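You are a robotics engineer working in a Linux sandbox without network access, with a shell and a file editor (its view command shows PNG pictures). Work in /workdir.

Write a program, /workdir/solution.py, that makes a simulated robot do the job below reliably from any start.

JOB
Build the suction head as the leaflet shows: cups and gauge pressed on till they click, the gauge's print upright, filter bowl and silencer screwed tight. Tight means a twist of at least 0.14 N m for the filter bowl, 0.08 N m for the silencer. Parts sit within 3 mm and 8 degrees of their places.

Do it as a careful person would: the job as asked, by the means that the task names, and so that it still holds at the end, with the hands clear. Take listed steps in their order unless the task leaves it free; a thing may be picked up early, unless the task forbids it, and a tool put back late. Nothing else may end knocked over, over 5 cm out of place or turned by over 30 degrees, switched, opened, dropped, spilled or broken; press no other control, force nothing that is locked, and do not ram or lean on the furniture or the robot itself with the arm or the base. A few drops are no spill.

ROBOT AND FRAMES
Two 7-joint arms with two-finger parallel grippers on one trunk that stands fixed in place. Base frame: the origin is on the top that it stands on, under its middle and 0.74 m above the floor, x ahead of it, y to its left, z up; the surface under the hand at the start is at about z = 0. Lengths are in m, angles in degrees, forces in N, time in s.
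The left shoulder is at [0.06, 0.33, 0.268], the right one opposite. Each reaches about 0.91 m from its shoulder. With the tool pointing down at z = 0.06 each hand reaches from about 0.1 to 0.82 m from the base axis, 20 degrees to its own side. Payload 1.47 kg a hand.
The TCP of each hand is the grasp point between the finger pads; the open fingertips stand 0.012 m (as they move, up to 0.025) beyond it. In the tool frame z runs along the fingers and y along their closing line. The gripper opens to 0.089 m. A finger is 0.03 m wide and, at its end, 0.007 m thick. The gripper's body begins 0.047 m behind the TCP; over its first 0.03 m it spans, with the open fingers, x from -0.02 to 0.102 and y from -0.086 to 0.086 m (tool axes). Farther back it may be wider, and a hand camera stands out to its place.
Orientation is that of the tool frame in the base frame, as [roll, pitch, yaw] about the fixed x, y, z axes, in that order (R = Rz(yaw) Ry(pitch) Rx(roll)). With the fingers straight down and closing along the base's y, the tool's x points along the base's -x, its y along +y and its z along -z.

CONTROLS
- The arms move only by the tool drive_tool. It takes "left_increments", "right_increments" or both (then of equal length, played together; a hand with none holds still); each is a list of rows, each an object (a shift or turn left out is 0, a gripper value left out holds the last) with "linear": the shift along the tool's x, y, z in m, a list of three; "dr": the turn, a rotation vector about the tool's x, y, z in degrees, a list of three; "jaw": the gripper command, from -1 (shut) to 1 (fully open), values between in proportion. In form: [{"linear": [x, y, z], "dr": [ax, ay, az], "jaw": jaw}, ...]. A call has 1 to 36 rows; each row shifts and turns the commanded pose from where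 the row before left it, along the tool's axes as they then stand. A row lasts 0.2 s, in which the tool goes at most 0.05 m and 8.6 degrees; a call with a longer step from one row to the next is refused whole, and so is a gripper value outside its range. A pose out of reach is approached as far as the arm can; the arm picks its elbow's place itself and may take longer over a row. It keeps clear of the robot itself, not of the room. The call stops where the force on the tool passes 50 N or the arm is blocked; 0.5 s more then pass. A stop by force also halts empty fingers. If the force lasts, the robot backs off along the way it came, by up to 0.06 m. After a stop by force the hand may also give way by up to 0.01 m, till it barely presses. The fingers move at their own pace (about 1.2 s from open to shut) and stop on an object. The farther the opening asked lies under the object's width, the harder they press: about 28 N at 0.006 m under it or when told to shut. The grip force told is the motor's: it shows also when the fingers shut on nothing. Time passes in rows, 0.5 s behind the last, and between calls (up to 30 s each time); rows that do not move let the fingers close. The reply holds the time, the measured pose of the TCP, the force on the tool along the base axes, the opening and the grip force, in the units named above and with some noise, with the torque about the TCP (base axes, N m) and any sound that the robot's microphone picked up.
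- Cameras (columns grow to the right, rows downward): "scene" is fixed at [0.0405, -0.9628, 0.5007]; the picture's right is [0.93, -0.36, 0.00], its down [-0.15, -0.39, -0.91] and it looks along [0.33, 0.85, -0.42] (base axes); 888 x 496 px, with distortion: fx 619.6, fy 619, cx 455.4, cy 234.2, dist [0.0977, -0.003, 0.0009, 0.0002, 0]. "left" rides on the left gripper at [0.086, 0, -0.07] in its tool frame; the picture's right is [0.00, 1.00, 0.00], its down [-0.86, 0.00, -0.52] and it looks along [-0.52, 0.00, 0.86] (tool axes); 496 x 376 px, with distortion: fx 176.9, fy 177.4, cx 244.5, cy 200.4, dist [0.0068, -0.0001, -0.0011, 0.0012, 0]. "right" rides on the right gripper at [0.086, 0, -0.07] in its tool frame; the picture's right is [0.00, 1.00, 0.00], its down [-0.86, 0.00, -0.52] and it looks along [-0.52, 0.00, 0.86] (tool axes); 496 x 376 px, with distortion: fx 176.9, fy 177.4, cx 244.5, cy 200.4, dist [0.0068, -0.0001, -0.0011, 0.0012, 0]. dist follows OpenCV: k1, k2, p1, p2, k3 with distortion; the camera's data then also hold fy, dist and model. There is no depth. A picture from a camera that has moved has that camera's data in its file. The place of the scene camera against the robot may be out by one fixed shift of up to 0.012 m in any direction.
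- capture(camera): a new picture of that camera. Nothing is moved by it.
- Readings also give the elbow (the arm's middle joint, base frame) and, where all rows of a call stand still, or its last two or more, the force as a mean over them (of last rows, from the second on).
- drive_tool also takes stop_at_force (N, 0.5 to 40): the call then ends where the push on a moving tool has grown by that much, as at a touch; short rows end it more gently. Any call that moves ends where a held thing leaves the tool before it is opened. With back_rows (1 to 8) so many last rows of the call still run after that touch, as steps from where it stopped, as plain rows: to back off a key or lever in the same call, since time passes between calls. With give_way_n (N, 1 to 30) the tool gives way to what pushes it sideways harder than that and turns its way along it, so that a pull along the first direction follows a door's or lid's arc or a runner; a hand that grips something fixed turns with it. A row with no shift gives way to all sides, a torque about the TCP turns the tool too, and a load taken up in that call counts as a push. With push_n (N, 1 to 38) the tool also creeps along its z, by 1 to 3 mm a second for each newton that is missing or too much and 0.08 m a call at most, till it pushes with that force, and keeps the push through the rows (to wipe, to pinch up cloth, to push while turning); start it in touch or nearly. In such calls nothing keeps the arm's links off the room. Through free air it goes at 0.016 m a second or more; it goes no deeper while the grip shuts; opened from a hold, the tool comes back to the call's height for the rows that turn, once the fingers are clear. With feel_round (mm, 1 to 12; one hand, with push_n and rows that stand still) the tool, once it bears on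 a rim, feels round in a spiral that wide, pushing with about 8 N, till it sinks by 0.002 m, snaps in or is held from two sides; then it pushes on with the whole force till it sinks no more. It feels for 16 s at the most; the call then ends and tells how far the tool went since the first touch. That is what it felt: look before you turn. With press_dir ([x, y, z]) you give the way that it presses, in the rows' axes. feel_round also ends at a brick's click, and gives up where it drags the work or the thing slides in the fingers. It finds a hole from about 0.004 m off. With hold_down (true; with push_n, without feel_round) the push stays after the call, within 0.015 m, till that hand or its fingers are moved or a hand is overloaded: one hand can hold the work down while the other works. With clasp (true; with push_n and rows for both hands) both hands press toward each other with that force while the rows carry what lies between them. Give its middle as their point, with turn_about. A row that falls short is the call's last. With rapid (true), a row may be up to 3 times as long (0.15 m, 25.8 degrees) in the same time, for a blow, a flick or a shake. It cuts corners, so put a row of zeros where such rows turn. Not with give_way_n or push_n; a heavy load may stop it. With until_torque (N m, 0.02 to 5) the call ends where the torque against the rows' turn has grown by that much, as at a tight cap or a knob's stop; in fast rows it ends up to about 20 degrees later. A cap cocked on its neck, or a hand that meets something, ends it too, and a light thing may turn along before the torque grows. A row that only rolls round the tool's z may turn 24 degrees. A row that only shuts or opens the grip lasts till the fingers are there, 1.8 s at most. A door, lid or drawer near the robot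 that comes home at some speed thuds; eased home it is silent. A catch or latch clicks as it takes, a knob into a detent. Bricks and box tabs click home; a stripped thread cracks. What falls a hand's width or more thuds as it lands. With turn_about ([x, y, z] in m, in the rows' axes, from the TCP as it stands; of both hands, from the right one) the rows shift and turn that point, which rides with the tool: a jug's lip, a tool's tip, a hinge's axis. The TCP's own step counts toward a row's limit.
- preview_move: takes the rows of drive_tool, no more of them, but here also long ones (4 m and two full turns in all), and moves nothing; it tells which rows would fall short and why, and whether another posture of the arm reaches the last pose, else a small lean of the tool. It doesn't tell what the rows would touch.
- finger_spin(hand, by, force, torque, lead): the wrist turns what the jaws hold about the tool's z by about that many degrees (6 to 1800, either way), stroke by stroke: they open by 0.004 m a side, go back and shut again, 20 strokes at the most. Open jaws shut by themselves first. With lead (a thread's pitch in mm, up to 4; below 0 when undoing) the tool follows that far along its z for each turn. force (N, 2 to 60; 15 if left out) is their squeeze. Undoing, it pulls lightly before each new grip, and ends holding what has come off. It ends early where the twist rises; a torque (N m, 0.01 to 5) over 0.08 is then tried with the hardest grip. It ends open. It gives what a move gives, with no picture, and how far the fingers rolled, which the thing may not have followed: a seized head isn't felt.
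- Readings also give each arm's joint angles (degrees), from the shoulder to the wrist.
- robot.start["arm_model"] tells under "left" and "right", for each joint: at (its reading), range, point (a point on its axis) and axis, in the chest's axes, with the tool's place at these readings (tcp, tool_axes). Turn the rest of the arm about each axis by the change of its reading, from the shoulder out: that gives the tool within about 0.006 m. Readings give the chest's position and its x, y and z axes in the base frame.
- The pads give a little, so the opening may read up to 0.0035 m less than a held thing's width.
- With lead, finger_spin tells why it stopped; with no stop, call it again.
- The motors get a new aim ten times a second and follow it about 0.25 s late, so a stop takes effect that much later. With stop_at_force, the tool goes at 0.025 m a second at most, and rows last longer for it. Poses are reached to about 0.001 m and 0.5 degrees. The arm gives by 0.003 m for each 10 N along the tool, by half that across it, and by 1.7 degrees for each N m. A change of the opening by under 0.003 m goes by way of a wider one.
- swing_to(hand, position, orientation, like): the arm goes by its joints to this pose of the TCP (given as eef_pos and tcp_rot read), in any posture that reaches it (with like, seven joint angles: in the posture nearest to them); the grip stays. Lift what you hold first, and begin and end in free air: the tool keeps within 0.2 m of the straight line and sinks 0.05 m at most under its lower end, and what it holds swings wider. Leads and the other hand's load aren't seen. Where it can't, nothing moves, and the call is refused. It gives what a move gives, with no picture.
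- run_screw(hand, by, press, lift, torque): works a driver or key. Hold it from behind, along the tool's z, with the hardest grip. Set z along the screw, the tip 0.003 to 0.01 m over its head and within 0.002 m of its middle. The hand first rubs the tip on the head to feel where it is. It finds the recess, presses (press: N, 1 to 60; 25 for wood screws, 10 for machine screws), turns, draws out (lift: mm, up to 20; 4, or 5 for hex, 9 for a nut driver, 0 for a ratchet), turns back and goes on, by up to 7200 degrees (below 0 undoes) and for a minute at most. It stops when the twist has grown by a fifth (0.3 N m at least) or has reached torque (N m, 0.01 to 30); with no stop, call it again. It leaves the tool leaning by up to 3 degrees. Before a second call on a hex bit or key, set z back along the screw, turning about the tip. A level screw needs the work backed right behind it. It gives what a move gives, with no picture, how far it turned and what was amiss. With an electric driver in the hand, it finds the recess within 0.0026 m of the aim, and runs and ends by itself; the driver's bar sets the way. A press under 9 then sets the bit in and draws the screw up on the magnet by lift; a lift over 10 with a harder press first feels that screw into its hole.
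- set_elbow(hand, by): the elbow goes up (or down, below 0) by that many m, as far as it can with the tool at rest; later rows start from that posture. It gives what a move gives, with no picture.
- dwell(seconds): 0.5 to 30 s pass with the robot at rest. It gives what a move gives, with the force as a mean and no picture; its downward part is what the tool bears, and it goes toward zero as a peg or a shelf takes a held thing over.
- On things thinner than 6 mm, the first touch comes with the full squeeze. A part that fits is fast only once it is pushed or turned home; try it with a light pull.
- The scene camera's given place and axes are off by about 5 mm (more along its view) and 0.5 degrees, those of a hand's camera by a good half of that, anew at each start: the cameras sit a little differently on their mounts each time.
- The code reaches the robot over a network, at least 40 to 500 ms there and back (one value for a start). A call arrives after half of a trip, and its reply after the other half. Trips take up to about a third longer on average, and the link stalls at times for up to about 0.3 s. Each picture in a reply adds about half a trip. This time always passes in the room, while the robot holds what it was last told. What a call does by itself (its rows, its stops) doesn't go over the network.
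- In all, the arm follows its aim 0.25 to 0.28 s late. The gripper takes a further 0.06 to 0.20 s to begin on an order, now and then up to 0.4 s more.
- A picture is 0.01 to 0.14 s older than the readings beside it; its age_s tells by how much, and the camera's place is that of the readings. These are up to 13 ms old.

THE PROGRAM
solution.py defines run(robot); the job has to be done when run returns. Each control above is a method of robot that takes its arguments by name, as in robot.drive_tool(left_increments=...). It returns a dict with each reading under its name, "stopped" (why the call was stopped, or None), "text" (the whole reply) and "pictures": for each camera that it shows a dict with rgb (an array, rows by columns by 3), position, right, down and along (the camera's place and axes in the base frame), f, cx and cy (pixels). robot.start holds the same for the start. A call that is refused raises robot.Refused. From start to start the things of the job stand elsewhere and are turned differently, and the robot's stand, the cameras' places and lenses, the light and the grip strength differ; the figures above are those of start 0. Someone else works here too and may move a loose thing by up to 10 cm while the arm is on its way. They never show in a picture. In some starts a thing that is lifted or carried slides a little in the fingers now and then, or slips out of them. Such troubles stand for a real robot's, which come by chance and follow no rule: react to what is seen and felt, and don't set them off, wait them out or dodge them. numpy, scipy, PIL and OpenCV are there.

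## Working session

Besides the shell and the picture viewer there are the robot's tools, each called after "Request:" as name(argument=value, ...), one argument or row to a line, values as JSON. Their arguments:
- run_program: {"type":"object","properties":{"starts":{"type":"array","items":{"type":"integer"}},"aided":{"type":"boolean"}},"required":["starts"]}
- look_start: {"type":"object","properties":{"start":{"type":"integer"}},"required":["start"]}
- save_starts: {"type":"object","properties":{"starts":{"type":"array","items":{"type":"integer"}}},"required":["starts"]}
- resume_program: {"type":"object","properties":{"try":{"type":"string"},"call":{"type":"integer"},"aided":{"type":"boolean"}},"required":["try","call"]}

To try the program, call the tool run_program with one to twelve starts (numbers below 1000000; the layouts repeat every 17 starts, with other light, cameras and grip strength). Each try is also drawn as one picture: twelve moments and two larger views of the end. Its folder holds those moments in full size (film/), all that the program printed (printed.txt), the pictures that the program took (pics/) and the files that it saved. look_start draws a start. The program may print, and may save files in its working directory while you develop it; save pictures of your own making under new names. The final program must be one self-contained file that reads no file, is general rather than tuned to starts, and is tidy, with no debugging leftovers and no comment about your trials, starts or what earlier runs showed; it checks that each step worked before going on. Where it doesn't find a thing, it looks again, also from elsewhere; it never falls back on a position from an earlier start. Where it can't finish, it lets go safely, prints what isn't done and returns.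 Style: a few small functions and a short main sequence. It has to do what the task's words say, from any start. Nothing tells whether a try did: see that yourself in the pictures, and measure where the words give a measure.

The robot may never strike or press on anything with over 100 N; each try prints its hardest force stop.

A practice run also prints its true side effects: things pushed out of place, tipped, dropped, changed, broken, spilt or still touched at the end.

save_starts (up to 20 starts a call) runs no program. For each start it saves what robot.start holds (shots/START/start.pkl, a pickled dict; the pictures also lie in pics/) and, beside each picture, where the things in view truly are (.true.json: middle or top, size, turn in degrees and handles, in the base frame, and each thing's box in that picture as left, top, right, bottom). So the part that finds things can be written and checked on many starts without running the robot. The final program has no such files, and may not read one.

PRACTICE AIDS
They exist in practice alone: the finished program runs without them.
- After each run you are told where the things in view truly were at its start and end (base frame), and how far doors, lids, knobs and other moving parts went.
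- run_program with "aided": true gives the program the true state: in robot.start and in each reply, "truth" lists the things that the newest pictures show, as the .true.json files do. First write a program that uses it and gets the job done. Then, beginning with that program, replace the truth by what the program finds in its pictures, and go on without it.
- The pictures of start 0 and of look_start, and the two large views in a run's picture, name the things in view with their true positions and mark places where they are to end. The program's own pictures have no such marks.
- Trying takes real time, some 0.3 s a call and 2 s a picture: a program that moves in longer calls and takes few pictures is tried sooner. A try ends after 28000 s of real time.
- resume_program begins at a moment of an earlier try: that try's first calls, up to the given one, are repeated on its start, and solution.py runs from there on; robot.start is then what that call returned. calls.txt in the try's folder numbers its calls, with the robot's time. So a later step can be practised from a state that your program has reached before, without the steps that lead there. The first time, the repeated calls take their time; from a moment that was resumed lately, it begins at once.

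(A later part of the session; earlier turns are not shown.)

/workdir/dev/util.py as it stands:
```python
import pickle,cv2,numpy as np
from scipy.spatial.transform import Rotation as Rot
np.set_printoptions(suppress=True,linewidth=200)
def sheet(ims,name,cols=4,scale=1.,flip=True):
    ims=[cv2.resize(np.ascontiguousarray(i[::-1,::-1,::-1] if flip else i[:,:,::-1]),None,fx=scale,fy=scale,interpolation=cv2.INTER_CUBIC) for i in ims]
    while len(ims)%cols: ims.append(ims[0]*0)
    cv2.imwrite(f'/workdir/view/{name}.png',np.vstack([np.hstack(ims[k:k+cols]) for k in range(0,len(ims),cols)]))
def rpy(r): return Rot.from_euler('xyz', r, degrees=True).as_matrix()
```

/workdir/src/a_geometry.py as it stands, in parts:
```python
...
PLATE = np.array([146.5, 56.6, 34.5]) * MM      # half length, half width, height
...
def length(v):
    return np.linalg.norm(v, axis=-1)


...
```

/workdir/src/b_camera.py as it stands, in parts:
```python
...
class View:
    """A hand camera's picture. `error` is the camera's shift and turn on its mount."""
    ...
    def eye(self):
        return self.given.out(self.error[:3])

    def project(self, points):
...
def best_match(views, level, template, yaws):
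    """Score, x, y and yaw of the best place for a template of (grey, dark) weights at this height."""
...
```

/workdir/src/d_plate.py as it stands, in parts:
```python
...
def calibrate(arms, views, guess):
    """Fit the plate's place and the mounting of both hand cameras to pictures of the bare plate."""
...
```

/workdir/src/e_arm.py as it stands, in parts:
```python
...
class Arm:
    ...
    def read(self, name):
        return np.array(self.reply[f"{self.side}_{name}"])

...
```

Request:
run_program(
  starts=[1,3,6,7,8,9,10,11,12,14,15,16],
  aided=true,
)

```text
start 1: the program ran to its end; ended at 85 s after 55 calls; force stops 0; side effects: none; picture: runs/008_start1/film.png
truly, at the start (base frame, m): long spacer sleeve middle [0.321, 0.472, 0.019], turned -87.0 degrees; long spacer sleeve middle [0.522, 0.005, 0.019], turned 177.0 degrees; short spacer sleeve middle [0.165, 0.425, 0.012], turned 158.0 degrees; short spacer sleeve middle [0.197, -0.022, 0.012], turned 4.0 degrees; long spacer sleeve middle [0.406, 0.426, 0.019], turned 159.0 degrees; long spacer sleeve middle [0.223, 0.142, 0.019], turned 132.0 degrees; filter element middle [0.487, 0.083, 0.017], turned 135.0 degrees; large suction cup middle [0.518, -0.256, 0.015], turned -118.0 degrees; large suction cup middle [0.204, -0.091, 0.015], turned 89.0 degrees; large suction cup middle [0.477, -0.131, 0.015], turned 93.0 degrees; large suction cup middle [0.197, -0.44, 0.015], turned -178.0 degrees; small suction cup middle [0.406, -0.275, 0.015], turned 136.0 degrees; small suction cup middle [0.454, -0.4, 0.015], turned -19.0 degrees; filter bowl middle [0.331, 0.226, 0.026], turned -179.0 degrees; silencer middle [0.455, 0.007, 0.023], turned 14.0 degrees; vacuum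 gauge middle [0.383, -0.436, 0.015], turned -160.0 degrees
truly, at the end (base frame, m): long spacer sleeve middle [0.321, 0.472, 0.019], turned -87.0 degrees; long spacer sleeve middle [0.522, 0.005, 0.019], turned 177.0 degrees; short spacer sleeve middle [0.165, 0.425, 0.012], turned 158.0 degrees; short spacer sleeve middle [0.197, -0.022, 0.012], turned 4.0 degrees; long spacer sleeve middle [0.406, 0.426, 0.019], turned 159.0 degrees; long spacer sleeve middle [0.223, 0.142, 0.019], turned 132.0 degrees; filter element middle [0.487, 0.083, 0.017], turned 135.0 degrees; large suction cup middle [0.518, -0.256, 0.015], turned -118.0 degrees; large suction cup middle [0.204, -0.091, 0.015], turned 89.0 degrees; large suction cup middle [0.477, -0.131, 0.015], turned 93.0 degrees; large suction cup middle [0.197, -0.44, 0.015], turned -178.0 degrees; small suction cup middle [0.406, -0.275, 0.015], turned 136.0 degrees; small suction cup middle [0.454, -0.4, 0.015], turned -19.0 degrees; filter bowl middle [0.331, 0.226, 0.026], turned -179.0 degrees; silencer middle [0.455, 0.007, 0.023], turned 14.0 degrees; vacuum gauge middle [0.383, -0.436, 0.015], turned -160.0 degrees
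left 3 7 47.6
right 6 4 85.1
calibrated [3.703000e-01 3.020000e-02 2.702567e+02] [ -0.6   1.2   3.1 -11.8   6.6  -9.4  -1.6   0.3  -2.8  -1.1  -0.1   1.2] 0.72

start 3: the program ran to its end; ended at 93 s after 55 calls; force stops 0; side effects: none; picture: runs/008_start3/film.png
truly, at the start (base frame, m): long spacer sleeve middle [0.278, 0.234, 0.019], turned -121.0 degrees; long spacer sleeve middle [0.326, 0.31, 0.019], turned 167.0 degrees; short spacer sleeve middle [0.179, 0.29, 0.012], turned -6.0 degrees; short spacer sleeve middle [0.22, 0.052, 0.012], turned -111.0 degrees; long spacer sleeve middle [0.507, 0.069, 0.019], turned 32.0 degrees; long spacer sleeve middle [0.41, 0.27, 0.019], turned 35.0 degrees; filter element middle [0.25, 0.378, 0.017], turned 177.0 degrees; large suction cup middle [0.199, -0.167, 0.015], turned -169.0 degrees; large suction cup middle [0.273, -0.171, 0.015], turned 79.0 degrees; large suction cup middle [0.221, -0.036, 0.015], turned -170.0 degrees; large suction cup middle [0.346, -0.273, 0.015], turned -126.0 degrees; small suction cup middle [0.43, -0.169, 0.015], turned 134.0 degrees; small suction cup middle [0.232, -0.261, 0.015], turned -150.0 degrees; filter bowl middle [0.261, 0.12, 0.026], turned 38.0 degrees; silencer middle [0.459, 0.01, 0.023], turned 28.0 degrees; vacuum gauge middle [0.473, -0.271, 0.015], turned 100.0 degrees
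truly, at the end (base frame, m): long spacer sleeve middle [0.278, 0.234, 0.019], turned -121.0 degrees; long spacer sleeve middle [0.326, 0.31, 0.019], turned 167.0 degrees; short spacer sleeve middle [0.179, 0.29, 0.012], turned -6.0 degrees; short spacer sleeve middle [0.22, 0.052, 0.012], turned -111.0 degrees; long spacer sleeve middle [0.507, 0.069, 0.019], turned 32.0 degrees; long spacer sleeve middle [0.41, 0.27, 0.019], turned 35.0 degrees; filter element middle [0.25, 0.378, 0.017], turned 177.0 degrees; large suction cup middle [0.199, -0.167, 0.015], turned -169.0 degrees; large suction cup middle [0.273, -0.171, 0.015], turned 79.0 degrees; large suction cup middle [0.221, -0.036, 0.015], turned -170.0 degrees; large suction cup middle [0.346, -0.273, 0.015], turned -126.0 degrees; small suction cup middle [0.43, -0.169, 0.015], turned 134.0 degrees; small suction cup middle [0.232, -0.261, 0.015], turned -150.0 degrees; filter bowl middle [0.261, 0.12, 0.026], turned 38.0 degrees; silencer middle [0.459, 0.01, 0.023], turned 28.0 degrees; vacuum gauge middle [0.473, -0.271, 0.015], turned 100.0 degrees
left 3 7 51.6
right 6 4 92.4
calibrated [3.698000e-01 2.970000e-02 2.695177e+02] [ 1.2 -2.8 -0.7 -1.4  0.4  2.8  1.3  0.8  7.6 -1.6 -1.4  7.3] 0.77

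start 6: the program ran to its end; ended at 95 s after 55 calls; force stops 0; side effects: none; picture: runs/008_start6/film.png
truly, at the start (base frame, m): long spacer sleeve middle [0.416, 0.025, 0.019], turned 172.0 degrees; long spacer sleeve middle [0.307, 0.113, 0.019], turned -110.0 degrees; short spacer sleeve middle [0.325, 0.164, 0.012], turned 79.0 degrees; short spacer sleeve middle [0.124, -0.102, 0.012], turned 10.0 degrees; long spacer sleeve middle [0.394, 0.099, 0.019], turned 95.0 degrees; long spacer sleeve middle [0.378, 0.303, 0.019], turned 107.0 degrees; filter element middle [0.411, 0.163, 0.017], turned -36.0 degrees; large suction cup middle [0.524, -0.306, 0.015], turned 178.0 degrees; large suction cup middle [0.274, -0.261, 0.015], turned -153.0 degrees; large suction cup middle [0.185, -0.107, 0.015], turned -14.0 degrees; large suction cup middle [0.041, -0.207, 0.015], turned 2.0 degrees; small suction cup middle [0.229, -0.515, 0.015], turned -2.0 degrees; small suction cup middle [0.084, -0.031, 0.015], turned 162.0 degrees; filter bowl middle [0.115, 0.117, 0.026], turned -77.0 degrees; silencer middle [0.37, -0.062, 0.023], turned 30.0 degrees; vacuum gauge middle [0.328, -0.384, 0.015], turned 123.0 degrees
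truly, at the end (base frame, m): long spacer sleeve middle [0.416, 0.025, 0.019], turned 172.0 degrees; long spacer sleeve middle [0.307, 0.113, 0.019], turned -110.0 degrees; short spacer sleeve middle [0.325, 0.164, 0.012], turned 79.0 degrees; short spacer sleeve middle [0.124, -0.102, 0.012], turned 10.0 degrees; long spacer sleeve middle [0.394, 0.099, 0.019], turned 95.0 degrees; long spacer sleeve middle [0.378, 0.303, 0.019], turned 107.0 degrees; filter element middle [0.411, 0.163, 0.017], turned -36.0 degrees; large suction cup middle [0.524, -0.306, 0.015], turned 178.0 degrees; large suction cup middle [0.274, -0.261, 0.015], turned -153.0 degrees; large suction cup middle [0.185, -0.107, 0.015], turned -14.0 degrees; large suction cup middle [0.041, -0.207, 0.015], turned 2.0 degrees; small suction cup middle [0.229, -0.515, 0.015], turned -2.0 degrees; small suction cup middle [0.084, -0.031, 0.015], turned 162.0 degrees; filter bowl middle [0.115, 0.117, 0.026], turned -77.0 degrees; silencer middle [0.37, -0.062, 0.023], turned 30.0 degrees; vacuum gauge middle [0.328, -0.384, 0.015], turned 123.0 degrees
left 3 4 40.7
right 6 7 94.8
calibrated [ 2.696000e-01 -6.930000e-02  2.694747e+02] [ 0.6  0.  -0.9  1.7 -5.3  2.5 -2.6 -1.5 -2.1 -7.  -8.   5.2] 0.77

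start 7: the program ran to its end; ended at 72 s after 55 calls; force stops 0; side effects: none; picture: runs/008_start7/film.png
truly, at the start (base frame, m): long spacer sleeve middle [0.442, -0.008, 0.019], turned 147.0 degrees; long spacer sleeve middle [0.292, -0.238, 0.019], turned 177.0 degrees; short spacer sleeve middle [0.442, -0.169, 0.012], turned -39.0 degrees; short spacer sleeve middle [0.589, 0.19, 0.012], turned 152.0 degrees; long spacer sleeve middle [0.442, 0.212, 0.019], turned -36.0 degrees; long spacer sleeve middle [0.334, 0.143, 0.019], turned -95.0 degrees; filter element middle [0.513, -0.155, 0.017], turned -15.0 degrees; large suction cup middle [0.182, -0.295, 0.015], turned -94.0 degrees; large suction cup middle [0.468, -0.528, 0.015], turned -157.0 degrees; large suction cup middle [0.337, -0.515, 0.015], turned 170.0 degrees; large suction cup middle [0.484, -0.357, 0.015], turned 15.0 degrees; small suction cup middle [0.185, -0.128, 0.015], turned -134.0 degrees; small suction cup middle [0.157, -0.587, 0.015], turned 140.0 degrees; filter bowl middle [0.138, 0.221, 0.026], turned 14.0 degrees; silencer middle [0.406, -0.489, 0.023], turned -20.0 degrees; vacuum gauge middle [0.38, -0.59, 0.015], turned 0.0 degrees
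truly, at the end (base frame, m): long spacer sleeve middle [0.442, -0.008, 0.019], turned 147.0 degrees; long spacer sleeve middle [0.292, -0.238, 0.019], turned 177.0 degrees; short spacer sleeve middle [0.442, -0.169, 0.012], turned -39.0 degrees; short spacer sleeve middle [0.589, 0.19, 0.012], turned 152.0 degrees; long spacer sleeve middle [0.442, 0.212, 0.019], turned -36.0 degrees; long spacer sleeve middle [0.334, 0.143, 0.019], turned -95.0 degrees; filter element middle [0.513, -0.155, 0.017], turned -15.0 degrees; large suction cup middle [0.182, -0.295, 0.015], turned -94.0 degrees; large suction cup middle [0.468, -0.528, 0.015], turned -157.0 degrees; large suction cup middle [0.337, -0.515, 0.015], turned 170.0 degrees; large suction cup middle [0.484, -0.357, 0.015], turned 15.0 degrees; small suction cup middle [0.185, -0.128, 0.015], turned -134.0 degrees; small suction cup middle [0.157, -0.587, 0.015], turned 140.0 degrees; filter bowl middle [0.138, 0.221, 0.026], turned 14.0 degrees; silencer middle [0.406, -0.489, 0.023], turned -20.0 degrees; vacuum gauge middle [0.38, -0.59, 0.015], turned 0.0 degrees
left 3 4 28.5
right 6 7 72.1
calibrated [ 3.698000e-01 -1.697000e-01  2.703452e+02] [-0.1 -2.7  3.6 -2.9  3.6 -2.1  3.4 -2.1 -2.2 -6.8  0.6 -2.3] 0.76

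start 8: the program ran to its end; ended at 100 s after 58 calls; force stops 0; side effects: none; picture: runs/008_start8/film.png
truly, at the start (base frame, m): long spacer sleeve middle [0.409, 0.037, 0.019], turned 48.0 degrees; long spacer sleeve middle [0.44, 0.17, 0.019], turned -58.0 degrees; short spacer sleeve middle [0.331, 0.362, 0.012], turned -83.0 degrees; short spacer sleeve middle [0.401, 0.275, 0.012], turned -123.0 degrees; long spacer sleeve middle [0.145, 0.072, 0.019], turned 64.0 degrees; long spacer sleeve middle [0.04, 0.217, 0.019], turned 105.0 degrees; filter element middle [0.221, 0.038, 0.017], turned -92.0 degrees; large suction cup middle [0.233, -0.017, 0.015], turned -55.0 degrees; large suction cup middle [0.279, -0.254, 0.015], turned -121.0 degrees; large suction cup middle [0.387, -0.213, 0.015], turned 73.0 degrees; large suction cup middle [0.072, -0.123, 0.015], turned -14.0 degrees; small suction cup middle [0.557, -0.217, 0.015], turned -17.0 degrees; small suction cup middle [0.313, -0.315, 0.015], turned -8.0 degrees; filter bowl middle [0.181, 0.249, 0.026], turned 64.0 degrees; silencer middle [0.38, -0.366, 0.023], turned -107.0 degrees; vacuum gauge middle [0.4, -0.295, 0.015], turned 41.0 degrees
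truly, at the end (base frame, m): long spacer sleeve middle [0.409, 0.037, 0.019], turned 48.0 degrees; long spacer sleeve middle [0.44, 0.17, 0.019], turned -58.0 degrees; short spacer sleeve middle [0.331, 0.362, 0.012], turned -83.0 degrees; short spacer sleeve middle [0.401, 0.275, 0.012], turned -123.0 degrees; long spacer sleeve middle [0.145, 0.072, 0.019], turned 64.0 degrees; long spacer sleeve middle [0.04, 0.217, 0.019], turned 105.0 degrees; filter element middle [0.221, 0.038, 0.017], turned -92.0 degrees; large suction cup middle [0.233, -0.017, 0.015], turned -55.0 degrees; large suction cup middle [0.279, -0.254, 0.015], turned -121.0 degrees; large suction cup middle [0.387, -0.213, 0.015], turned 73.0 degrees; large suction cup middle [0.072, -0.123, 0.015], turned -14.0 degrees; small suction cup middle [0.557, -0.217, 0.015], turned -17.0 degrees; small suction cup middle [0.313, -0.315, 0.015], turned -8.0 degrees; filter bowl middle [0.181, 0.249, 0.026], turned 64.0 degrees; silencer middle [0.38, -0.366, 0.023], turned -107.0 degrees; vacuum gauge middle [0.4, -0.295, 0.015], turned 41.0 degrees
left 3 6 48.5
right 6 6 98.9
calibrated [ 3.19600e-01 -1.98000e-02  2.69862e+02] [-1.1 -1.9  3.9 -7.8 -1.8  1.9 -3.5  0.2 -1.1 -7.7 -4.9  2.2] 0.74

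start 9: the program ran to its end; ended at 80 s after 55 calls; force stops 0; side effects: none; picture: runs/008_start9/film.png
truly, at the start (base frame, m): long spacer sleeve middle [0.268, 0.209, 0.019], turned 161.0 degrees; long spacer sleeve middle [0.276, 0.417, 0.019], turned 160.0 degrees; short spacer sleeve middle [0.475, 0.359, 0.012], turned 146.0 degrees; short spacer sleeve middle [0.266, 0.046, 0.012], turned 23.0 degrees; long spacer sleeve middle [0.338, 0.376, 0.019], turned 87.0 degrees; long spacer sleeve middle [0.266, 0.317, 0.019], turned 115.0 degrees; filter element middle [0.477, 0.074, 0.017], turned -3.0 degrees; large suction cup middle [0.17, 0.105, 0.015], turned 130.0 degrees; large suction cup middle [0.383, -0.291, 0.015], turned -170.0 degrees; large suction cup middle [0.106, -0.146, 0.015], turned 54.0 degrees; large suction cup middle [0.417, -0.211, 0.015], turned 77.0 degrees; small suction cup middle [0.512, -0.052, 0.015], turned 163.0 degrees; small suction cup middle [0.498, -0.182, 0.015], turned 45.0 degrees; filter bowl middle [0.606, 0.341, 0.026], turned 165.0 degrees; silencer middle [0.268, -0.206, 0.023], turned -42.0 degrees; vacuum gauge middle [0.425, -0.132, 0.015], turned -93.0 degrees
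truly, at the end (base frame, m): long spacer sleeve middle [0.268, 0.209, 0.019], turned 161.0 degrees; long spacer sleeve middle [0.276, 0.417, 0.019], turned 160.0 degrees; short spacer sleeve middle [0.475, 0.359, 0.012], turned 146.0 degrees; short spacer sleeve middle [0.266, 0.046, 0.012], turned 23.0 degrees; long spacer sleeve middle [0.338, 0.376, 0.019], turned 87.0 degrees; long spacer sleeve middle [0.266, 0.317, 0.019], turned 115.0 degrees; filter element middle [0.477, 0.074, 0.017], turned -3.0 degrees; large suction cup middle [0.17, 0.105, 0.015], turned 130.0 degrees; large suction cup middle [0.383, -0.291, 0.015], turned -170.0 degrees; large suction cup middle [0.106, -0.146, 0.015], turned 54.0 degrees; large suction cup middle [0.417, -0.211, 0.015], turned 77.0 degrees; small suction cup middle [0.512, -0.052, 0.015], turned 163.0 degrees; small suction cup middle [0.498, -0.182, 0.015], turned 45.0 degrees; filter bowl middle [0.606, 0.341, 0.026], turned 165.0 degrees; silencer middle [0.268, -0.206, 0.023], turned -42.0 degrees; vacuum gauge middle [0.425, -0.132, 0.015], turned -93.0 degrees
left 3 6 39.1
right 6 5 80.0
calibrated [3.698000e-01 1.300000e-01 2.702967e+02] [ 4.3 -2.2  0.2 -8.7  3.2 -3.7  0.8 -0.2 -0.9 -9.7  2.  -7.9] 0.77

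start 10: the program ran to its end; ended at 86 s after 58 calls; force stops 0; side effects: none; picture: runs/008_start10/film.png
truly, at the start (base frame, m): long spacer sleeve middle [0.252, 0.107, 0.019], turned -140.0 degrees; long spacer sleeve middle [0.26, -0.117, 0.019], turned 50.0 degrees; short spacer sleeve middle [0.235, 0.023, 0.012], turned 156.0 degrees; short spacer sleeve middle [0.113, 0.124, 0.012], turned 75.0 degrees; long spacer sleeve middle [0.333, 0.181, 0.019], turned -49.0 degrees; long spacer sleeve middle [0.307, 0.285, 0.019], turned -71.0 degrees; filter element middle [0.18, 0.164, 0.017], turned 176.0 degrees; large suction cup middle [0.176, -0.253, 0.015], turned -91.0 degrees; large suction cup middle [0.453, -0.113, 0.015], turned -19.0 degrees; large suction cup middle [0.451, -0.239, 0.015], turned -88.0 degrees; large suction cup middle [0.504, -0.18, 0.015], turned 91.0 degrees; small suction cup middle [0.508, -0.398, 0.015], turned 147.0 degrees; small suction cup middle [0.363, -0.264, 0.015], turned -2.0 degrees; filter bowl middle [0.396, 0.14, 0.026], turned -41.0 degrees; silencer middle [0.47, -0.549, 0.023], turned -133.0 degrees; vacuum gauge middle [0.288, -0.235, 0.015], turned -8.0 degrees
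truly, at the end (base frame, m): long spacer sleeve middle [0.252, 0.107, 0.019], turned -140.0 degrees; long spacer sleeve middle [0.26, -0.117, 0.019], turned 50.0 degrees; short spacer sleeve middle [0.235, 0.023, 0.012], turned 156.0 degrees; short spacer sleeve middle [0.113, 0.124, 0.012], turned 75.0 degrees; long spacer sleeve middle [0.333, 0.181, 0.019], turned -49.0 degrees; long spacer sleeve middle [0.307, 0.285, 0.019], turned -71.0 degrees; filter element middle [0.18, 0.164, 0.017], turned 176.0 degrees; large suction cup middle [0.176, -0.253, 0.015], turned -91.0 degrees; large suction cup middle [0.453, -0.113, 0.015], turned -19.0 degrees; large suction cup middle [0.451, -0.239, 0.015], turned -88.0 degrees; large suction cup middle [0.504, -0.18, 0.015], turned 91.0 degrees; small suction cup middle [0.508, -0.398, 0.015], turned 147.0 degrees; small suction cup middle [0.363, -0.264, 0.015], turned -2.0 degrees; filter bowl middle [0.396, 0.14, 0.026], turned -41.0 degrees; silencer middle [0.47, -0.549, 0.023], turned -133.0 degrees; vacuum gauge middle [0.288, -0.235, 0.015], turned -8.0 degrees
left 3 4 33.5
right 6 8 85.2
calibrated [ 3.700000e-01 -7.010000e-02  2.698053e+02] [-1.9 -0.7 -4.2  2.2 -0.3  1.6  2.4 -1.8  0.9 -3.2 -4.   6.4] 0.72

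start 11: the program ran to its end; ended at 79 s after 55 calls; force stops 0; side effects: none; picture: runs/008_start11/film.png
truly, at the start (base frame, m): long spacer sleeve middle [0.344, 0.097, 0.019], turned -103.0 degrees; long spacer sleeve middle [0.362, 0.408, 0.019], turned 21.0 degrees; short spacer sleeve middle [0.181, 0.279, 0.012], turned 164.0 degrees; short spacer sleeve middle [0.572, 0.303, 0.012], turned -24.0 degrees; long spacer sleeve middle [0.514, 0.05, 0.019], turned -95.0 degrees; long spacer sleeve middle [0.155, 0.081, 0.019], turned 26.0 degrees; filter element middle [0.185, 0.154, 0.017], turned 43.0 degrees; large suction cup middle [0.43, -0.278, 0.015], turned 146.0 degrees; large suction cup middle [0.202, -0.305, 0.015], turned -172.0 degrees; large suction cup middle [0.504, -0.034, 0.015], turned -5.0 degrees; large suction cup middle [0.481, -0.401, 0.015], turned -156.0 degrees; small suction cup middle [0.507, -0.476, 0.015], turned -53.0 degrees; small suction cup middle [0.23, -0.167, 0.015], turned -154.0 degrees; filter bowl middle [0.41, 0.259, 0.026], turned -86.0 degrees; silencer middle [0.446, -0.033, 0.023], turned -120.0 degrees; vacuum gauge middle [0.508, -0.168, 0.015], turned 167.0 degrees
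truly, at the end (base frame, m): long spacer sleeve middle [0.344, 0.097, 0.019], turned -103.0 degrees; long spacer sleeve middle [0.362, 0.408, 0.019], turned 21.0 degrees; short spacer sleeve middle [0.181, 0.279, 0.012], turned 164.0 degrees; short spacer sleeve middle [0.572, 0.303, 0.012], turned -24.0 degrees; long spacer sleeve middle [0.514, 0.05, 0.019], turned -95.0 degrees; long spacer sleeve middle [0.155, 0.081, 0.019], turned 26.0 degrees; filter element middle [0.185, 0.154, 0.017], turned 43.0 degrees; large suction cup middle [0.43, -0.278, 0.015], turned 146.0 degrees; large suction cup middle [0.202, -0.305, 0.015], turned -172.0 degrees; large suction cup middle [0.504, -0.034, 0.015], turned -5.0 degrees; large suction cup middle [0.481, -0.401, 0.015], turned -156.0 degrees; small suction cup middle [0.507, -0.476, 0.015], turned -53.0 degrees; small suction cup middle [0.23, -0.167, 0.015], turned -154.0 degrees; filter bowl middle [0.41, 0.259, 0.026], turned -86.0 degrees; silencer middle [0.446, -0.033, 0.023], turned -120.0 degrees; vacuum gauge middle [0.508, -0.168, 0.015], turned 167.0 degrees
left 3 4 32.0
right 6 7 78.7
calibrated [ 3.69900e-01 -6.97000e-02  2.70426e+02] [ 0.3 -0.   1.1 -3.1  9.  -7.9 -1.4  1.2 -7.4 -8.6  5.3 -3.6] 0.79

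start 12: the program crashed; ended at 79 s after 58 calls; force stops 0; side effects: none; picture: runs/008_start12/film.png
truly, at the start (base frame, m): long spacer sleeve middle [0.248, 0.066, 0.019], turned -39.0 degrees; long spacer sleeve middle [0.291, -0.079, 0.019], turned -90.0 degrees; short spacer sleeve middle [0.496, 0.24, 0.012], turned -67.0 degrees; short spacer sleeve middle [0.545, 0.247, 0.012], turned 105.0 degrees; long spacer sleeve middle [0.356, 0.222, 0.019], turned -153.0 degrees; long spacer sleeve middle [0.376, 0.173, 0.019], turned -163.0 degrees; filter element middle [0.486, 0.074, 0.017], turned -167.0 degrees; large suction cup middle [0.347, -0.403, 0.015], turned -173.0 degrees; large suction cup middle [0.21, -0.123, 0.015], turned -115.0 degrees; large suction cup middle [0.429, -0.318, 0.015], turned -170.0 degrees; small suction cup middle [0.476, -0.16, 0.015], turned 15.0 degrees; small suction cup middle [0.164, -0.27, 0.015], turned -79.0 degrees; filter bowl middle [0.256, 0.332, 0.026], turned -60.0 degrees; silencer middle [0.213, -0.434, 0.023], turned 109.0 degrees; vacuum gauge middle [0.34, -0.305, 0.015], turned -159.0 degrees; leaflet middle [0.656, -0.008, 0.133], turned -89.0 degrees
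truly, at the end (base frame, m): long spacer sleeve middle [0.248, 0.066, 0.019], turned -39.0 degrees; long spacer sleeve middle [0.291, -0.079, 0.019], turned -90.0 degrees; short spacer sleeve middle [0.496, 0.24, 0.012], turned -67.0 degrees; short spacer sleeve middle [0.545, 0.247, 0.012], turned 105.0 degrees; long spacer sleeve middle [0.356, 0.222, 0.019], turned -153.0 degrees; long spacer sleeve middle [0.376, 0.173, 0.019], turned -163.0 degrees; filter element middle [0.486, 0.074, 0.017], turned -167.0 degrees; large suction cup middle [0.347, -0.403, 0.015], turned -173.0 degrees; large suction cup middle [0.119, -0.45, 0.015], turned -72.0 degrees; large suction cup middle [0.21, -0.123, 0.015], turned -115.0 degrees; large suction cup middle [0.429, -0.318, 0.015], turned -170.0 degrees; small suction cup middle [0.476, -0.16, 0.015], turned 15.0 degrees; small suction cup middle [0.164, -0.27, 0.015], turned -79.0 degrees; filter bowl middle [0.256, 0.332, 0.026], turned -60.0 degrees; silencer middle [0.213, -0.434, 0.023], turned 109.0 degrees; vacuum gauge middle [0.34, -0.305, 0.015], turned -159.0 degrees
left 3 4 31.1
right 6 8 79.3
solution.py:197: RuntimeWarning: invalid value encountered in sqrt
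  weight = ramp(peak[best] / np.sqrt(strip.mean((1, 2)) + 10), 0.4, 1.8) * inside * (worth[best] > 0)
Traceback (most recent call last):
  File "solution.py", line 478, in run
    _run(rec)
    ~~~~^^^^^
  File "solution.py", line 452, in run
    table.plate = calibrate(arms, close, guess)
                  ~~~~~~~~~^^^^^^^^^^^^^^^^^^^^
  File "solution.py", line 251, in calibrate
    values, found = fit_outline(views, plate_outline, place, [*guess, *np.zeros(12)], (8, 6, 4, 3, 2, 1.5, 1.25), slack)
                    ~~~~~~~~~~~^^^^^^^^^^^^^^^^^^^^^^^^^^^^^^^^^^^^^^^^^^^^^^^^^^^^^^^^^^^^^^^^^^^^^^^^^^^^^^^^^^^^^^^^^
  File "solution.py", line 219, in fit_outline
    values = least_squares(lambda trial: np.append(gaps(trial) * weights, (trial - first) / slack), values,
             ~~~~~~~~~~~~~^^^^^^^^^^^^^^^^^^^^^^^^^^^^^^^^^^^^^^^^^^^^^^^^^^^^^^^^^^^^^^^^^^^^^^^^^^^^^^^^^
ValueError: Residuals are not finite in the initial point.

start 14: the program ran to its end; ended at 81 s after 55 calls; force stops 0; side effects: none; picture: runs/008_start14/film.png
truly, at the start (base frame, m): long spacer sleeve middle [0.196, 0.345, 0.019], turned 116.0 degrees; long spacer sleeve middle [0.346, 0.256, 0.019], turned 45.0 degrees; short spacer sleeve middle [0.327, 0.352, 0.012], turned -115.0 degrees; short spacer sleeve middle [0.472, 0.087, 0.012], turned 38.0 degrees; long spacer sleeve middle [0.372, 0.33, 0.019], turned -11.0 degrees; long spacer sleeve middle [0.499, 0.269, 0.019], turned -66.0 degrees; filter element middle [0.286, 0.26, 0.017], turned 33.0 degrees; large suction cup middle [0.256, 0.095, 0.015], turned -18.0 degrees; large suction cup middle [0.231, -0.35, 0.015], turned -146.0 degrees; large suction cup middle [0.48, -0.126, 0.015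], turned 33.0 degrees; small suction cup middle [0.388, -0.246, 0.015], turned -118.0 degrees; filter bowl middle [0.43, 0.206, 0.026], turned -1.0 degrees; vacuum gauge middle [0.449, -0.193, 0.015], turned 67.0 degrees; leaflet middle [0.663, 0.016, 0.133], turned -90.0 degrees
truly, at the end (base frame, m): long spacer sleeve middle [0.196, 0.345, 0.019], turned 116.0 degrees; long spacer sleeve middle [0.346, 0.256, 0.019], turned 45.0 degrees; short spacer sleeve middle [0.327, 0.352, 0.012], turned -115.0 degrees; short spacer sleeve middle [0.472, 0.087, 0.012], turned 38.0 degrees; long spacer sleeve middle [0.372, 0.33, 0.019], turned -11.0 degrees; long spacer sleeve middle [0.499, 0.269, 0.019], turned -66.0 degrees; filter element middle [0.286, 0.26, 0.017], turned 33.0 degrees; large suction cup middle [0.256, 0.095, 0.015], turned -18.0 degrees; large suction cup middle [0.178, -0.035, 0.015], turned -1.0 degrees; large suction cup middle [0.231, -0.35, 0.015], turned -146.0 degrees; large suction cup middle [0.48, -0.126, 0.015], turned 33.0 degrees; small suction cup middle [0.205, -0.124, 0.015], turned 53.0 degrees; small suction cup middle [0.388, -0.246, 0.015], turned -118.0 degrees; filter bowl middle [0.43, 0.206, 0.026], turned -1.0 degrees; silencer middle [0.21, -0.27, 0.023], turned -120.0 degrees; vacuum gauge middle [0.449, -0.193, 0.015], turned 67.0 degrees
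left 3 7 44.9
right 6 4 80.6
calibrated [3.701000e-01 3.010000e-02 2.704336e+02] [-2.5  0.8  2.  -4.5 -0.5 -2.8  0.5  4.2 -3.7 -8.  -0.3 -7.5] 0.77

start 15: the program ran to its end; ended at 79 s after 55 calls; force stops 0; side effects: none; picture: runs/008_start15/film.png
truly, at the start (base frame, m): long spacer sleeve middle [0.332, 0.438, 0.019], turned 38.0 degrees; long spacer sleeve middle [0.43, 0.235, 0.019], turned 120.0 degrees; short spacer sleeve middle [0.43, 0.331, 0.012], turned -109.0 degrees; short spacer sleeve middle [0.246, 0.353, 0.012], turned -62.0 degrees; long spacer sleeve middle [0.3, 0.079, 0.019], turned 97.0 degrees; long spacer sleeve middle [0.192, 0.308, 0.019], turned 176.0 degrees; filter element middle [0.315, 0.276, 0.017], turned -66.0 degrees; large suction cup middle [0.492, -0.108, 0.015], turned -128.0 degrees; large suction cup middle [0.259, -0.048, 0.015], turned 160.0 degrees; large suction cup middle [0.417, -0.274, 0.015], turned -20.0 degrees; large suction cup middle [0.171, -0.105, 0.015], turned -135.0 degrees; small suction cup middle [0.344, -0.199, 0.015], turned -20.0 degrees; small suction cup middle [0.265, -0.413, 0.015], turned 156.0 degrees; filter bowl middle [0.499, 0.329, 0.026], turned 38.0 degrees; silencer middle [0.53, -0.367, 0.023], turned 164.0 degrees; vacuum gauge middle [0.621, -0.299, 0.015], turned 38.0 degrees
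truly, at the end (base frame, m): long spacer sleeve middle [0.332, 0.438, 0.019], turned 38.0 degrees; long spacer sleeve middle [0.43, 0.235, 0.019], turned 120.0 degrees; short spacer sleeve middle [0.43, 0.331, 0.012], turned -109.0 degrees; short spacer sleeve middle [0.246, 0.353, 0.012], turned -62.0 degrees; long spacer sleeve middle [0.3, 0.079, 0.019], turned 97.0 degrees; long spacer sleeve middle [0.192, 0.308, 0.019], turned 176.0 degrees; filter element middle [0.315, 0.276, 0.017], turned -66.0 degrees; large suction cup middle [0.492, -0.108, 0.015], turned -128.0 degrees; large suction cup middle [0.259, -0.048, 0.015], turned 160.0 degrees; large suction cup middle [0.417, -0.274, 0.015], turned -20.0 degrees; large suction cup middle [0.171, -0.105, 0.015], turned -135.0 degrees; small suction cup middle [0.344, -0.199, 0.015], turned -20.0 degrees; small suction cup middle [0.265, -0.413, 0.015], turned 156.0 degrees; filter bowl middle [0.499, 0.329, 0.026], turned 38.0 degrees; silencer middle [0.53, -0.367, 0.023], turned 164.0 degrees; vacuum gauge middle [0.621, -0.299, 0.015], turned 38.0 degrees
left 3 7 43.5
right 6 4 79.0
calibrated [3.703000e-01 3.060000e-02 2.702361e+02] [  1.2   2.8  -1.9   1.5   2.3  -2.5  -0.1   1.4   4.3   1.5  -1.2 -10.3] 0.73

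start 16: the program ran to its end; ended at 80 s after 55 calls; force stops 0; side effects: none; picture: runs/008_start16/film.png
truly, at the start (base frame, m): long spacer sleeve middle [0.503, 0.324, 0.019], turned -76.0 degrees; long spacer sleeve middle [0.212, 0.432, 0.019], turned 70.0 degrees; short spacer sleeve middle [0.492, 0.421, 0.012], turned -55.0 degrees; short spacer sleeve middle [0.333, 0.385, 0.012], turned -155.0 degrees; long spacer sleeve middle [0.206, 0.389, 0.019], turned 69.0 degrees; long spacer sleeve middle [0.438, 0.314, 0.019], turned 111.0 degrees; filter element middle [0.392, 0.206, 0.017], turned -52.0 degrees; large suction cup middle [0.266, -0.042, 0.015], turned -26.0 degrees; large suction cup middle [0.256, -0.161, 0.015], turned -18.0 degrees; large suction cup middle [0.589, -0.327, 0.015], turned 86.0 degrees; large suction cup middle [0.242, -0.284, 0.015], turned 45.0 degrees; small suction cup middle [0.517, -0.087, 0.015], turned 87.0 degrees; small suction cup middle [0.271, -0.358, 0.015], turned 6.0 degrees; filter bowl middle [0.588, 0.337, 0.026], turned -103.0 degrees; silencer middle [0.518, 0.126, 0.023], turned 8.0 degrees; vacuum gauge middle [0.145, -0.004, 0.015], turned 52.0 degrees
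truly, at the end (base frame, m): long spacer sleeve middle [0.503, 0.324, 0.019], turned -76.0 degrees; long spacer sleeve middle [0.212, 0.432, 0.019], turned 70.0 degrees; short spacer sleeve middle [0.492, 0.421, 0.012], turned -55.0 degrees; short spacer sleeve middle [0.333, 0.385, 0.012], turned -155.0 degrees; long spacer sleeve middle [0.206, 0.389, 0.019], turned 69.0 degrees; long spacer sleeve middle [0.438, 0.314, 0.019], turned 111.0 degrees; filter element middle [0.392, 0.206, 0.017], turned -52.0 degrees; large suction cup middle [0.266, -0.042, 0.015], turned -26.0 degrees; large suction cup middle [0.256, -0.161, 0.015], turned -18.0 degrees; large suction cup middle [0.589, -0.327, 0.015], turned 86.0 degrees; large suction cup middle [0.242, -0.284, 0.015], turned 45.0 degrees; small suction cup middle [0.517, -0.087, 0.015], turned 87.0 degrees; small suction cup middle [0.271, -0.358, 0.015], turned 6.0 degrees; filter bowl middle [0.588, 0.337, 0.026], turned -103.0 degrees; silencer middle [0.518, 0.126, 0.023], turned 8.0 degrees; vacuum gauge middle [0.145, -0.004, 0.015], turned 52.0 degrees
left 3 7 43.9
right 6 4 80.3
calibrated [3.698000e-01 3.020000e-02 2.705433e+02] [ -1.3   0.7  -0.8  -3.5   2.2  -3.5   0.8  -0.5   2.5  -6.3   4.3 -14.8] 0.77
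```

```bash
cd /workdir/src && sed -i 's/np.sqrt(strip.mean((1, 2)) + 10)/np.sqrt(abs(strip).mean((1, 2)) + 10)/' c_outline.py && cd ../dev && cat > load.py <<'E'
from util import *
import glob,time,json,os
SHORT={'short spacer sleeve':'short','long spacer sleeve':'long','small suction cup':'red','large suction cup':'blue','filter element':'element','filter bowl':'bowl','silencer':'silencer','vacuum gauge':'gauge'}
def src(g,pat='[a-z]'):
    for f in sorted(glob.glob(f'/workdir/src/{pat}_*.py')): exec(compile(open(f).read(),f,'exec'),g)
class A:
    def __init__(s): s.camera_error=np.zeros(6)
def survey_logs(): return sorted(glob.glob('/workdir/runs/00[78]_start*/log.pkl'),key=lambda f:int(f.split('start')[1].split('/')[0]))
E
cat > prep.py <<'E'
from load import *
src(globals())
out={}
for f in survey_logs():
    n=int(f.split('start')[1].split('/')[0]);start,calls=pickle.load(open(f,'rb'))
    arms={h:A() for h in('left','right')}
    pics=[(kw['camera'],r['pictures'][kw['camera']]) for nm,kw,r in calls if nm=='capture']
    truth={}
    for r in [start]+[r for _,_,r in calls]:
        for t in r.get('truth',[]): truth[tuple(t['centre'])]=t
    v0=[View(start['pictures'][h],arms[h].camera_error) for h in arms]
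    sc,*g=best_match(v0,PLATE[2],plate_template,range(0,360,3));sc,*l=best_match(v0,0,leaflet_template,range(g[2]-12,g[2]+13,2))
    vs=[View(p,arms[h].camera_error) for h,p in pics]
    P=calibrate(list(arms.values()),[v for v in vs if v.eye[2]<.27],g)
    out[n]=dict(pics=pics,err={h:a.camera_error for h,a in arms.items()},plate=(P.origin,P.axes),leaf=l,guess=g,truth=[t for t in truth.values() if t['name'] in SHORT])
pickle.dump(out,open('survey.pkl','wb'))
E
python prep.py >/dev/null; cat > v2.py <<'E'
from load import *
src(globals())
D=pickle.load(open('survey.pkl','rb'))
ims=[]
for name in SHORT:
    c=[]
    for n,d in D.items():
        for h,p in d['pics']:
            v=View(p,d['err'][h])
            for t in d['truth']:
                if t['name']==name:
                    X=np.array(t['centre']);u=v.project(X);ray=X-v.eye
                    if 30<u[0]<466 and 30<u[1]<205: c.append((np.degrees(np.arctan2(length(ray[:2]),-ray[2])),length(ray),v,u,n))
    c.sort(key=lambda a:a[0]);c=[a for a in c if a[0]<56]
    for a in [c[int(k)] for k in np.linspace(0,len(c)-1,12)]:
        ims.append(cv2.getRectSubPix(a[2].rgb,(52,52),tuple(map(float,a[3]))).astype(np.uint8))
sheet(ims,'a',12,3)
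E
python v2.py
```

```text
(no output)
```

View /workdir/view/a.png

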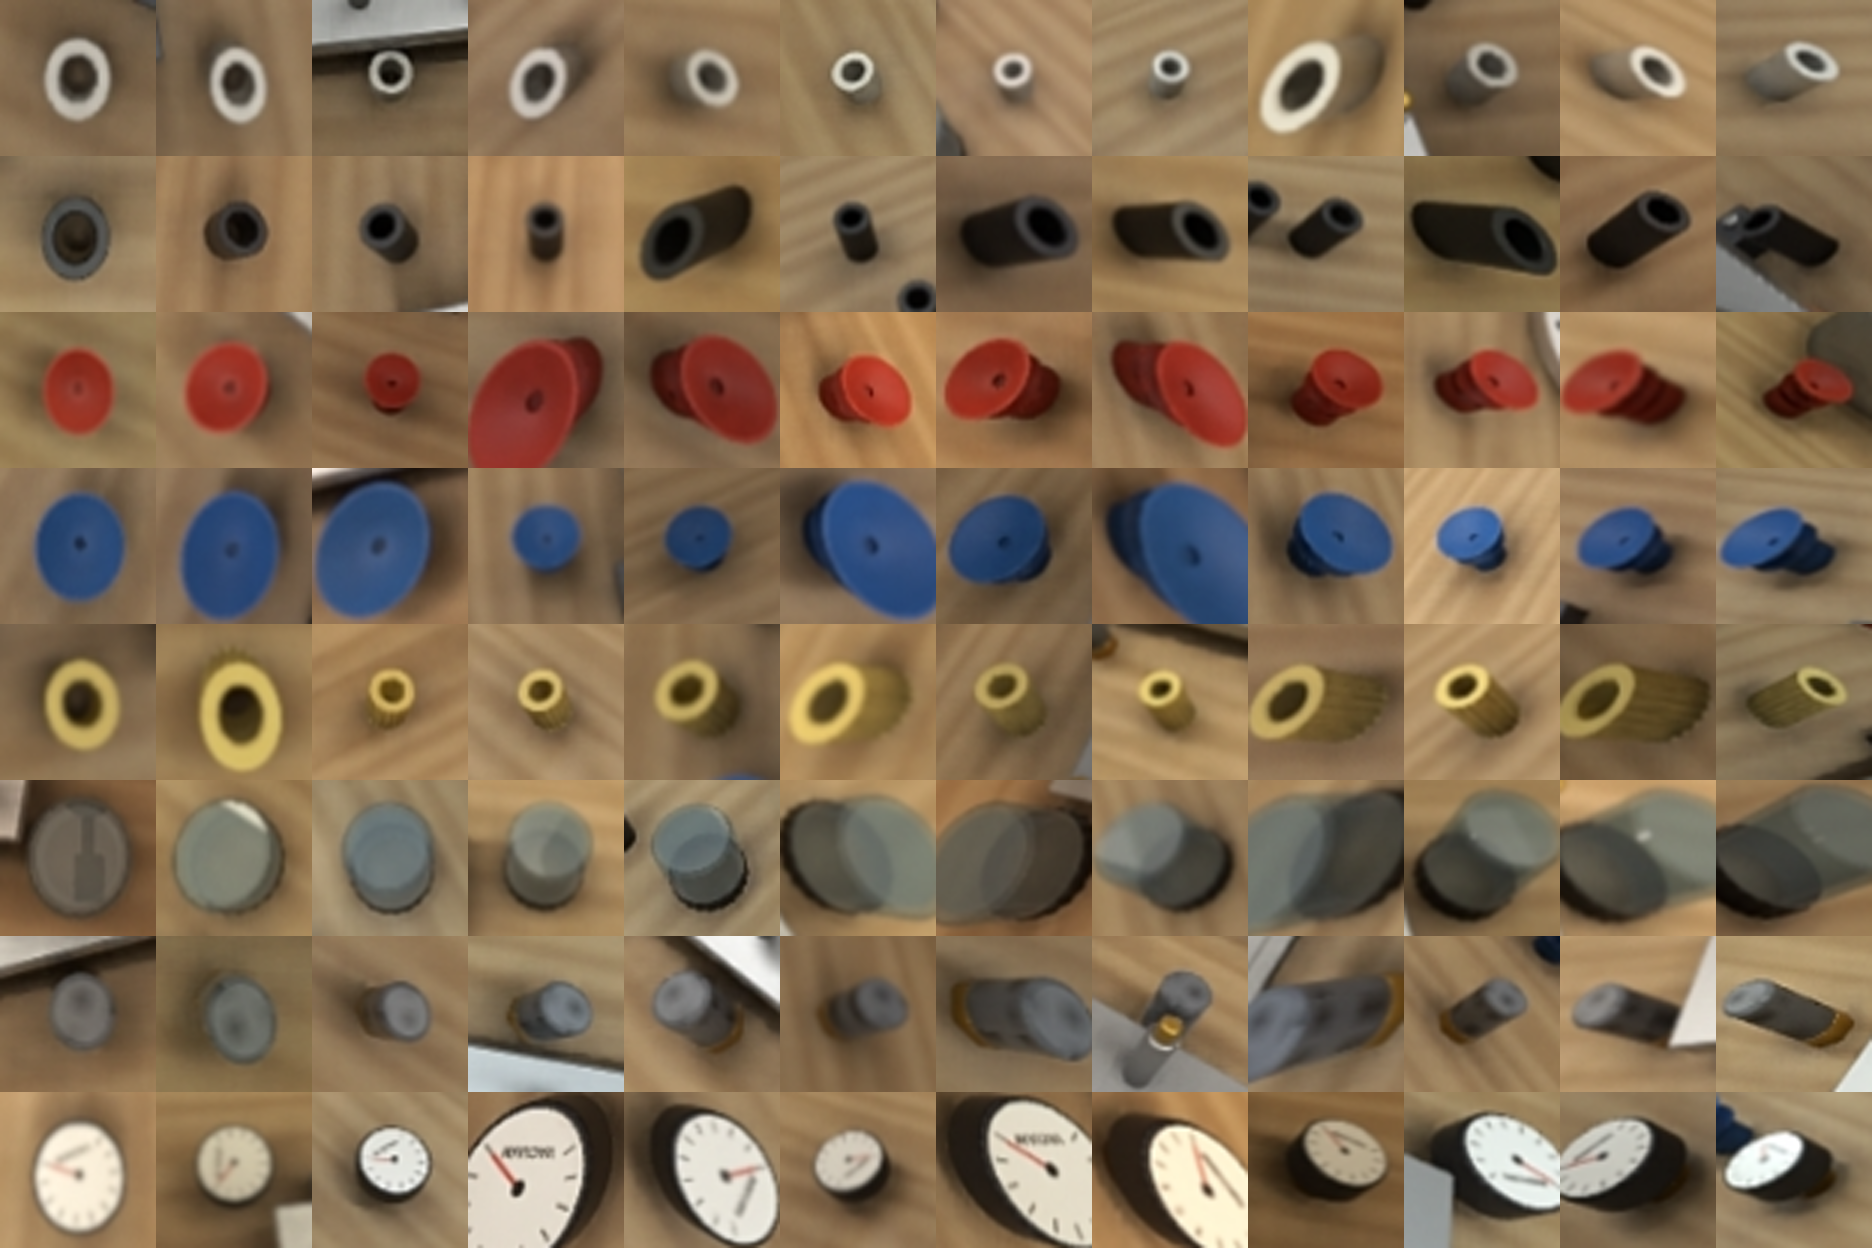

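```bash
cd /workdir/dev && cat > v3.py <<'E'
from load import *
src(globals())
ims=[]
for name in SHORT:
    c=[]
    for n in range(17):
        s=pickle.load(open(f'../shots/{n}/start.pkl','rb'));v=View(s['pictures']['scene'],np.zeros(6))
        for t in json.load(open(f'../shots/{n}/pics/000_scene.true.json'))['things']:
            if t['name']==name and 'box' in t:
                X=np.array(t['centre']);c.append((length(X-v.eye),v,X,t['box']))
    c.sort(key=lambda a:a[0])
    for d,v,X,b in c[:3]:
        ims.append(cv2.getRectSubPix(v.rgb,(64,64),((b[0]+b[2])/2,(b[1]+b[3])/2)))
ims=[(255*(i/255)**.7).astype(np.uint8) for i in ims]
sheet(ims,'a',6,4.5,False)
E
python v3.py
```

```text
(no output)
```

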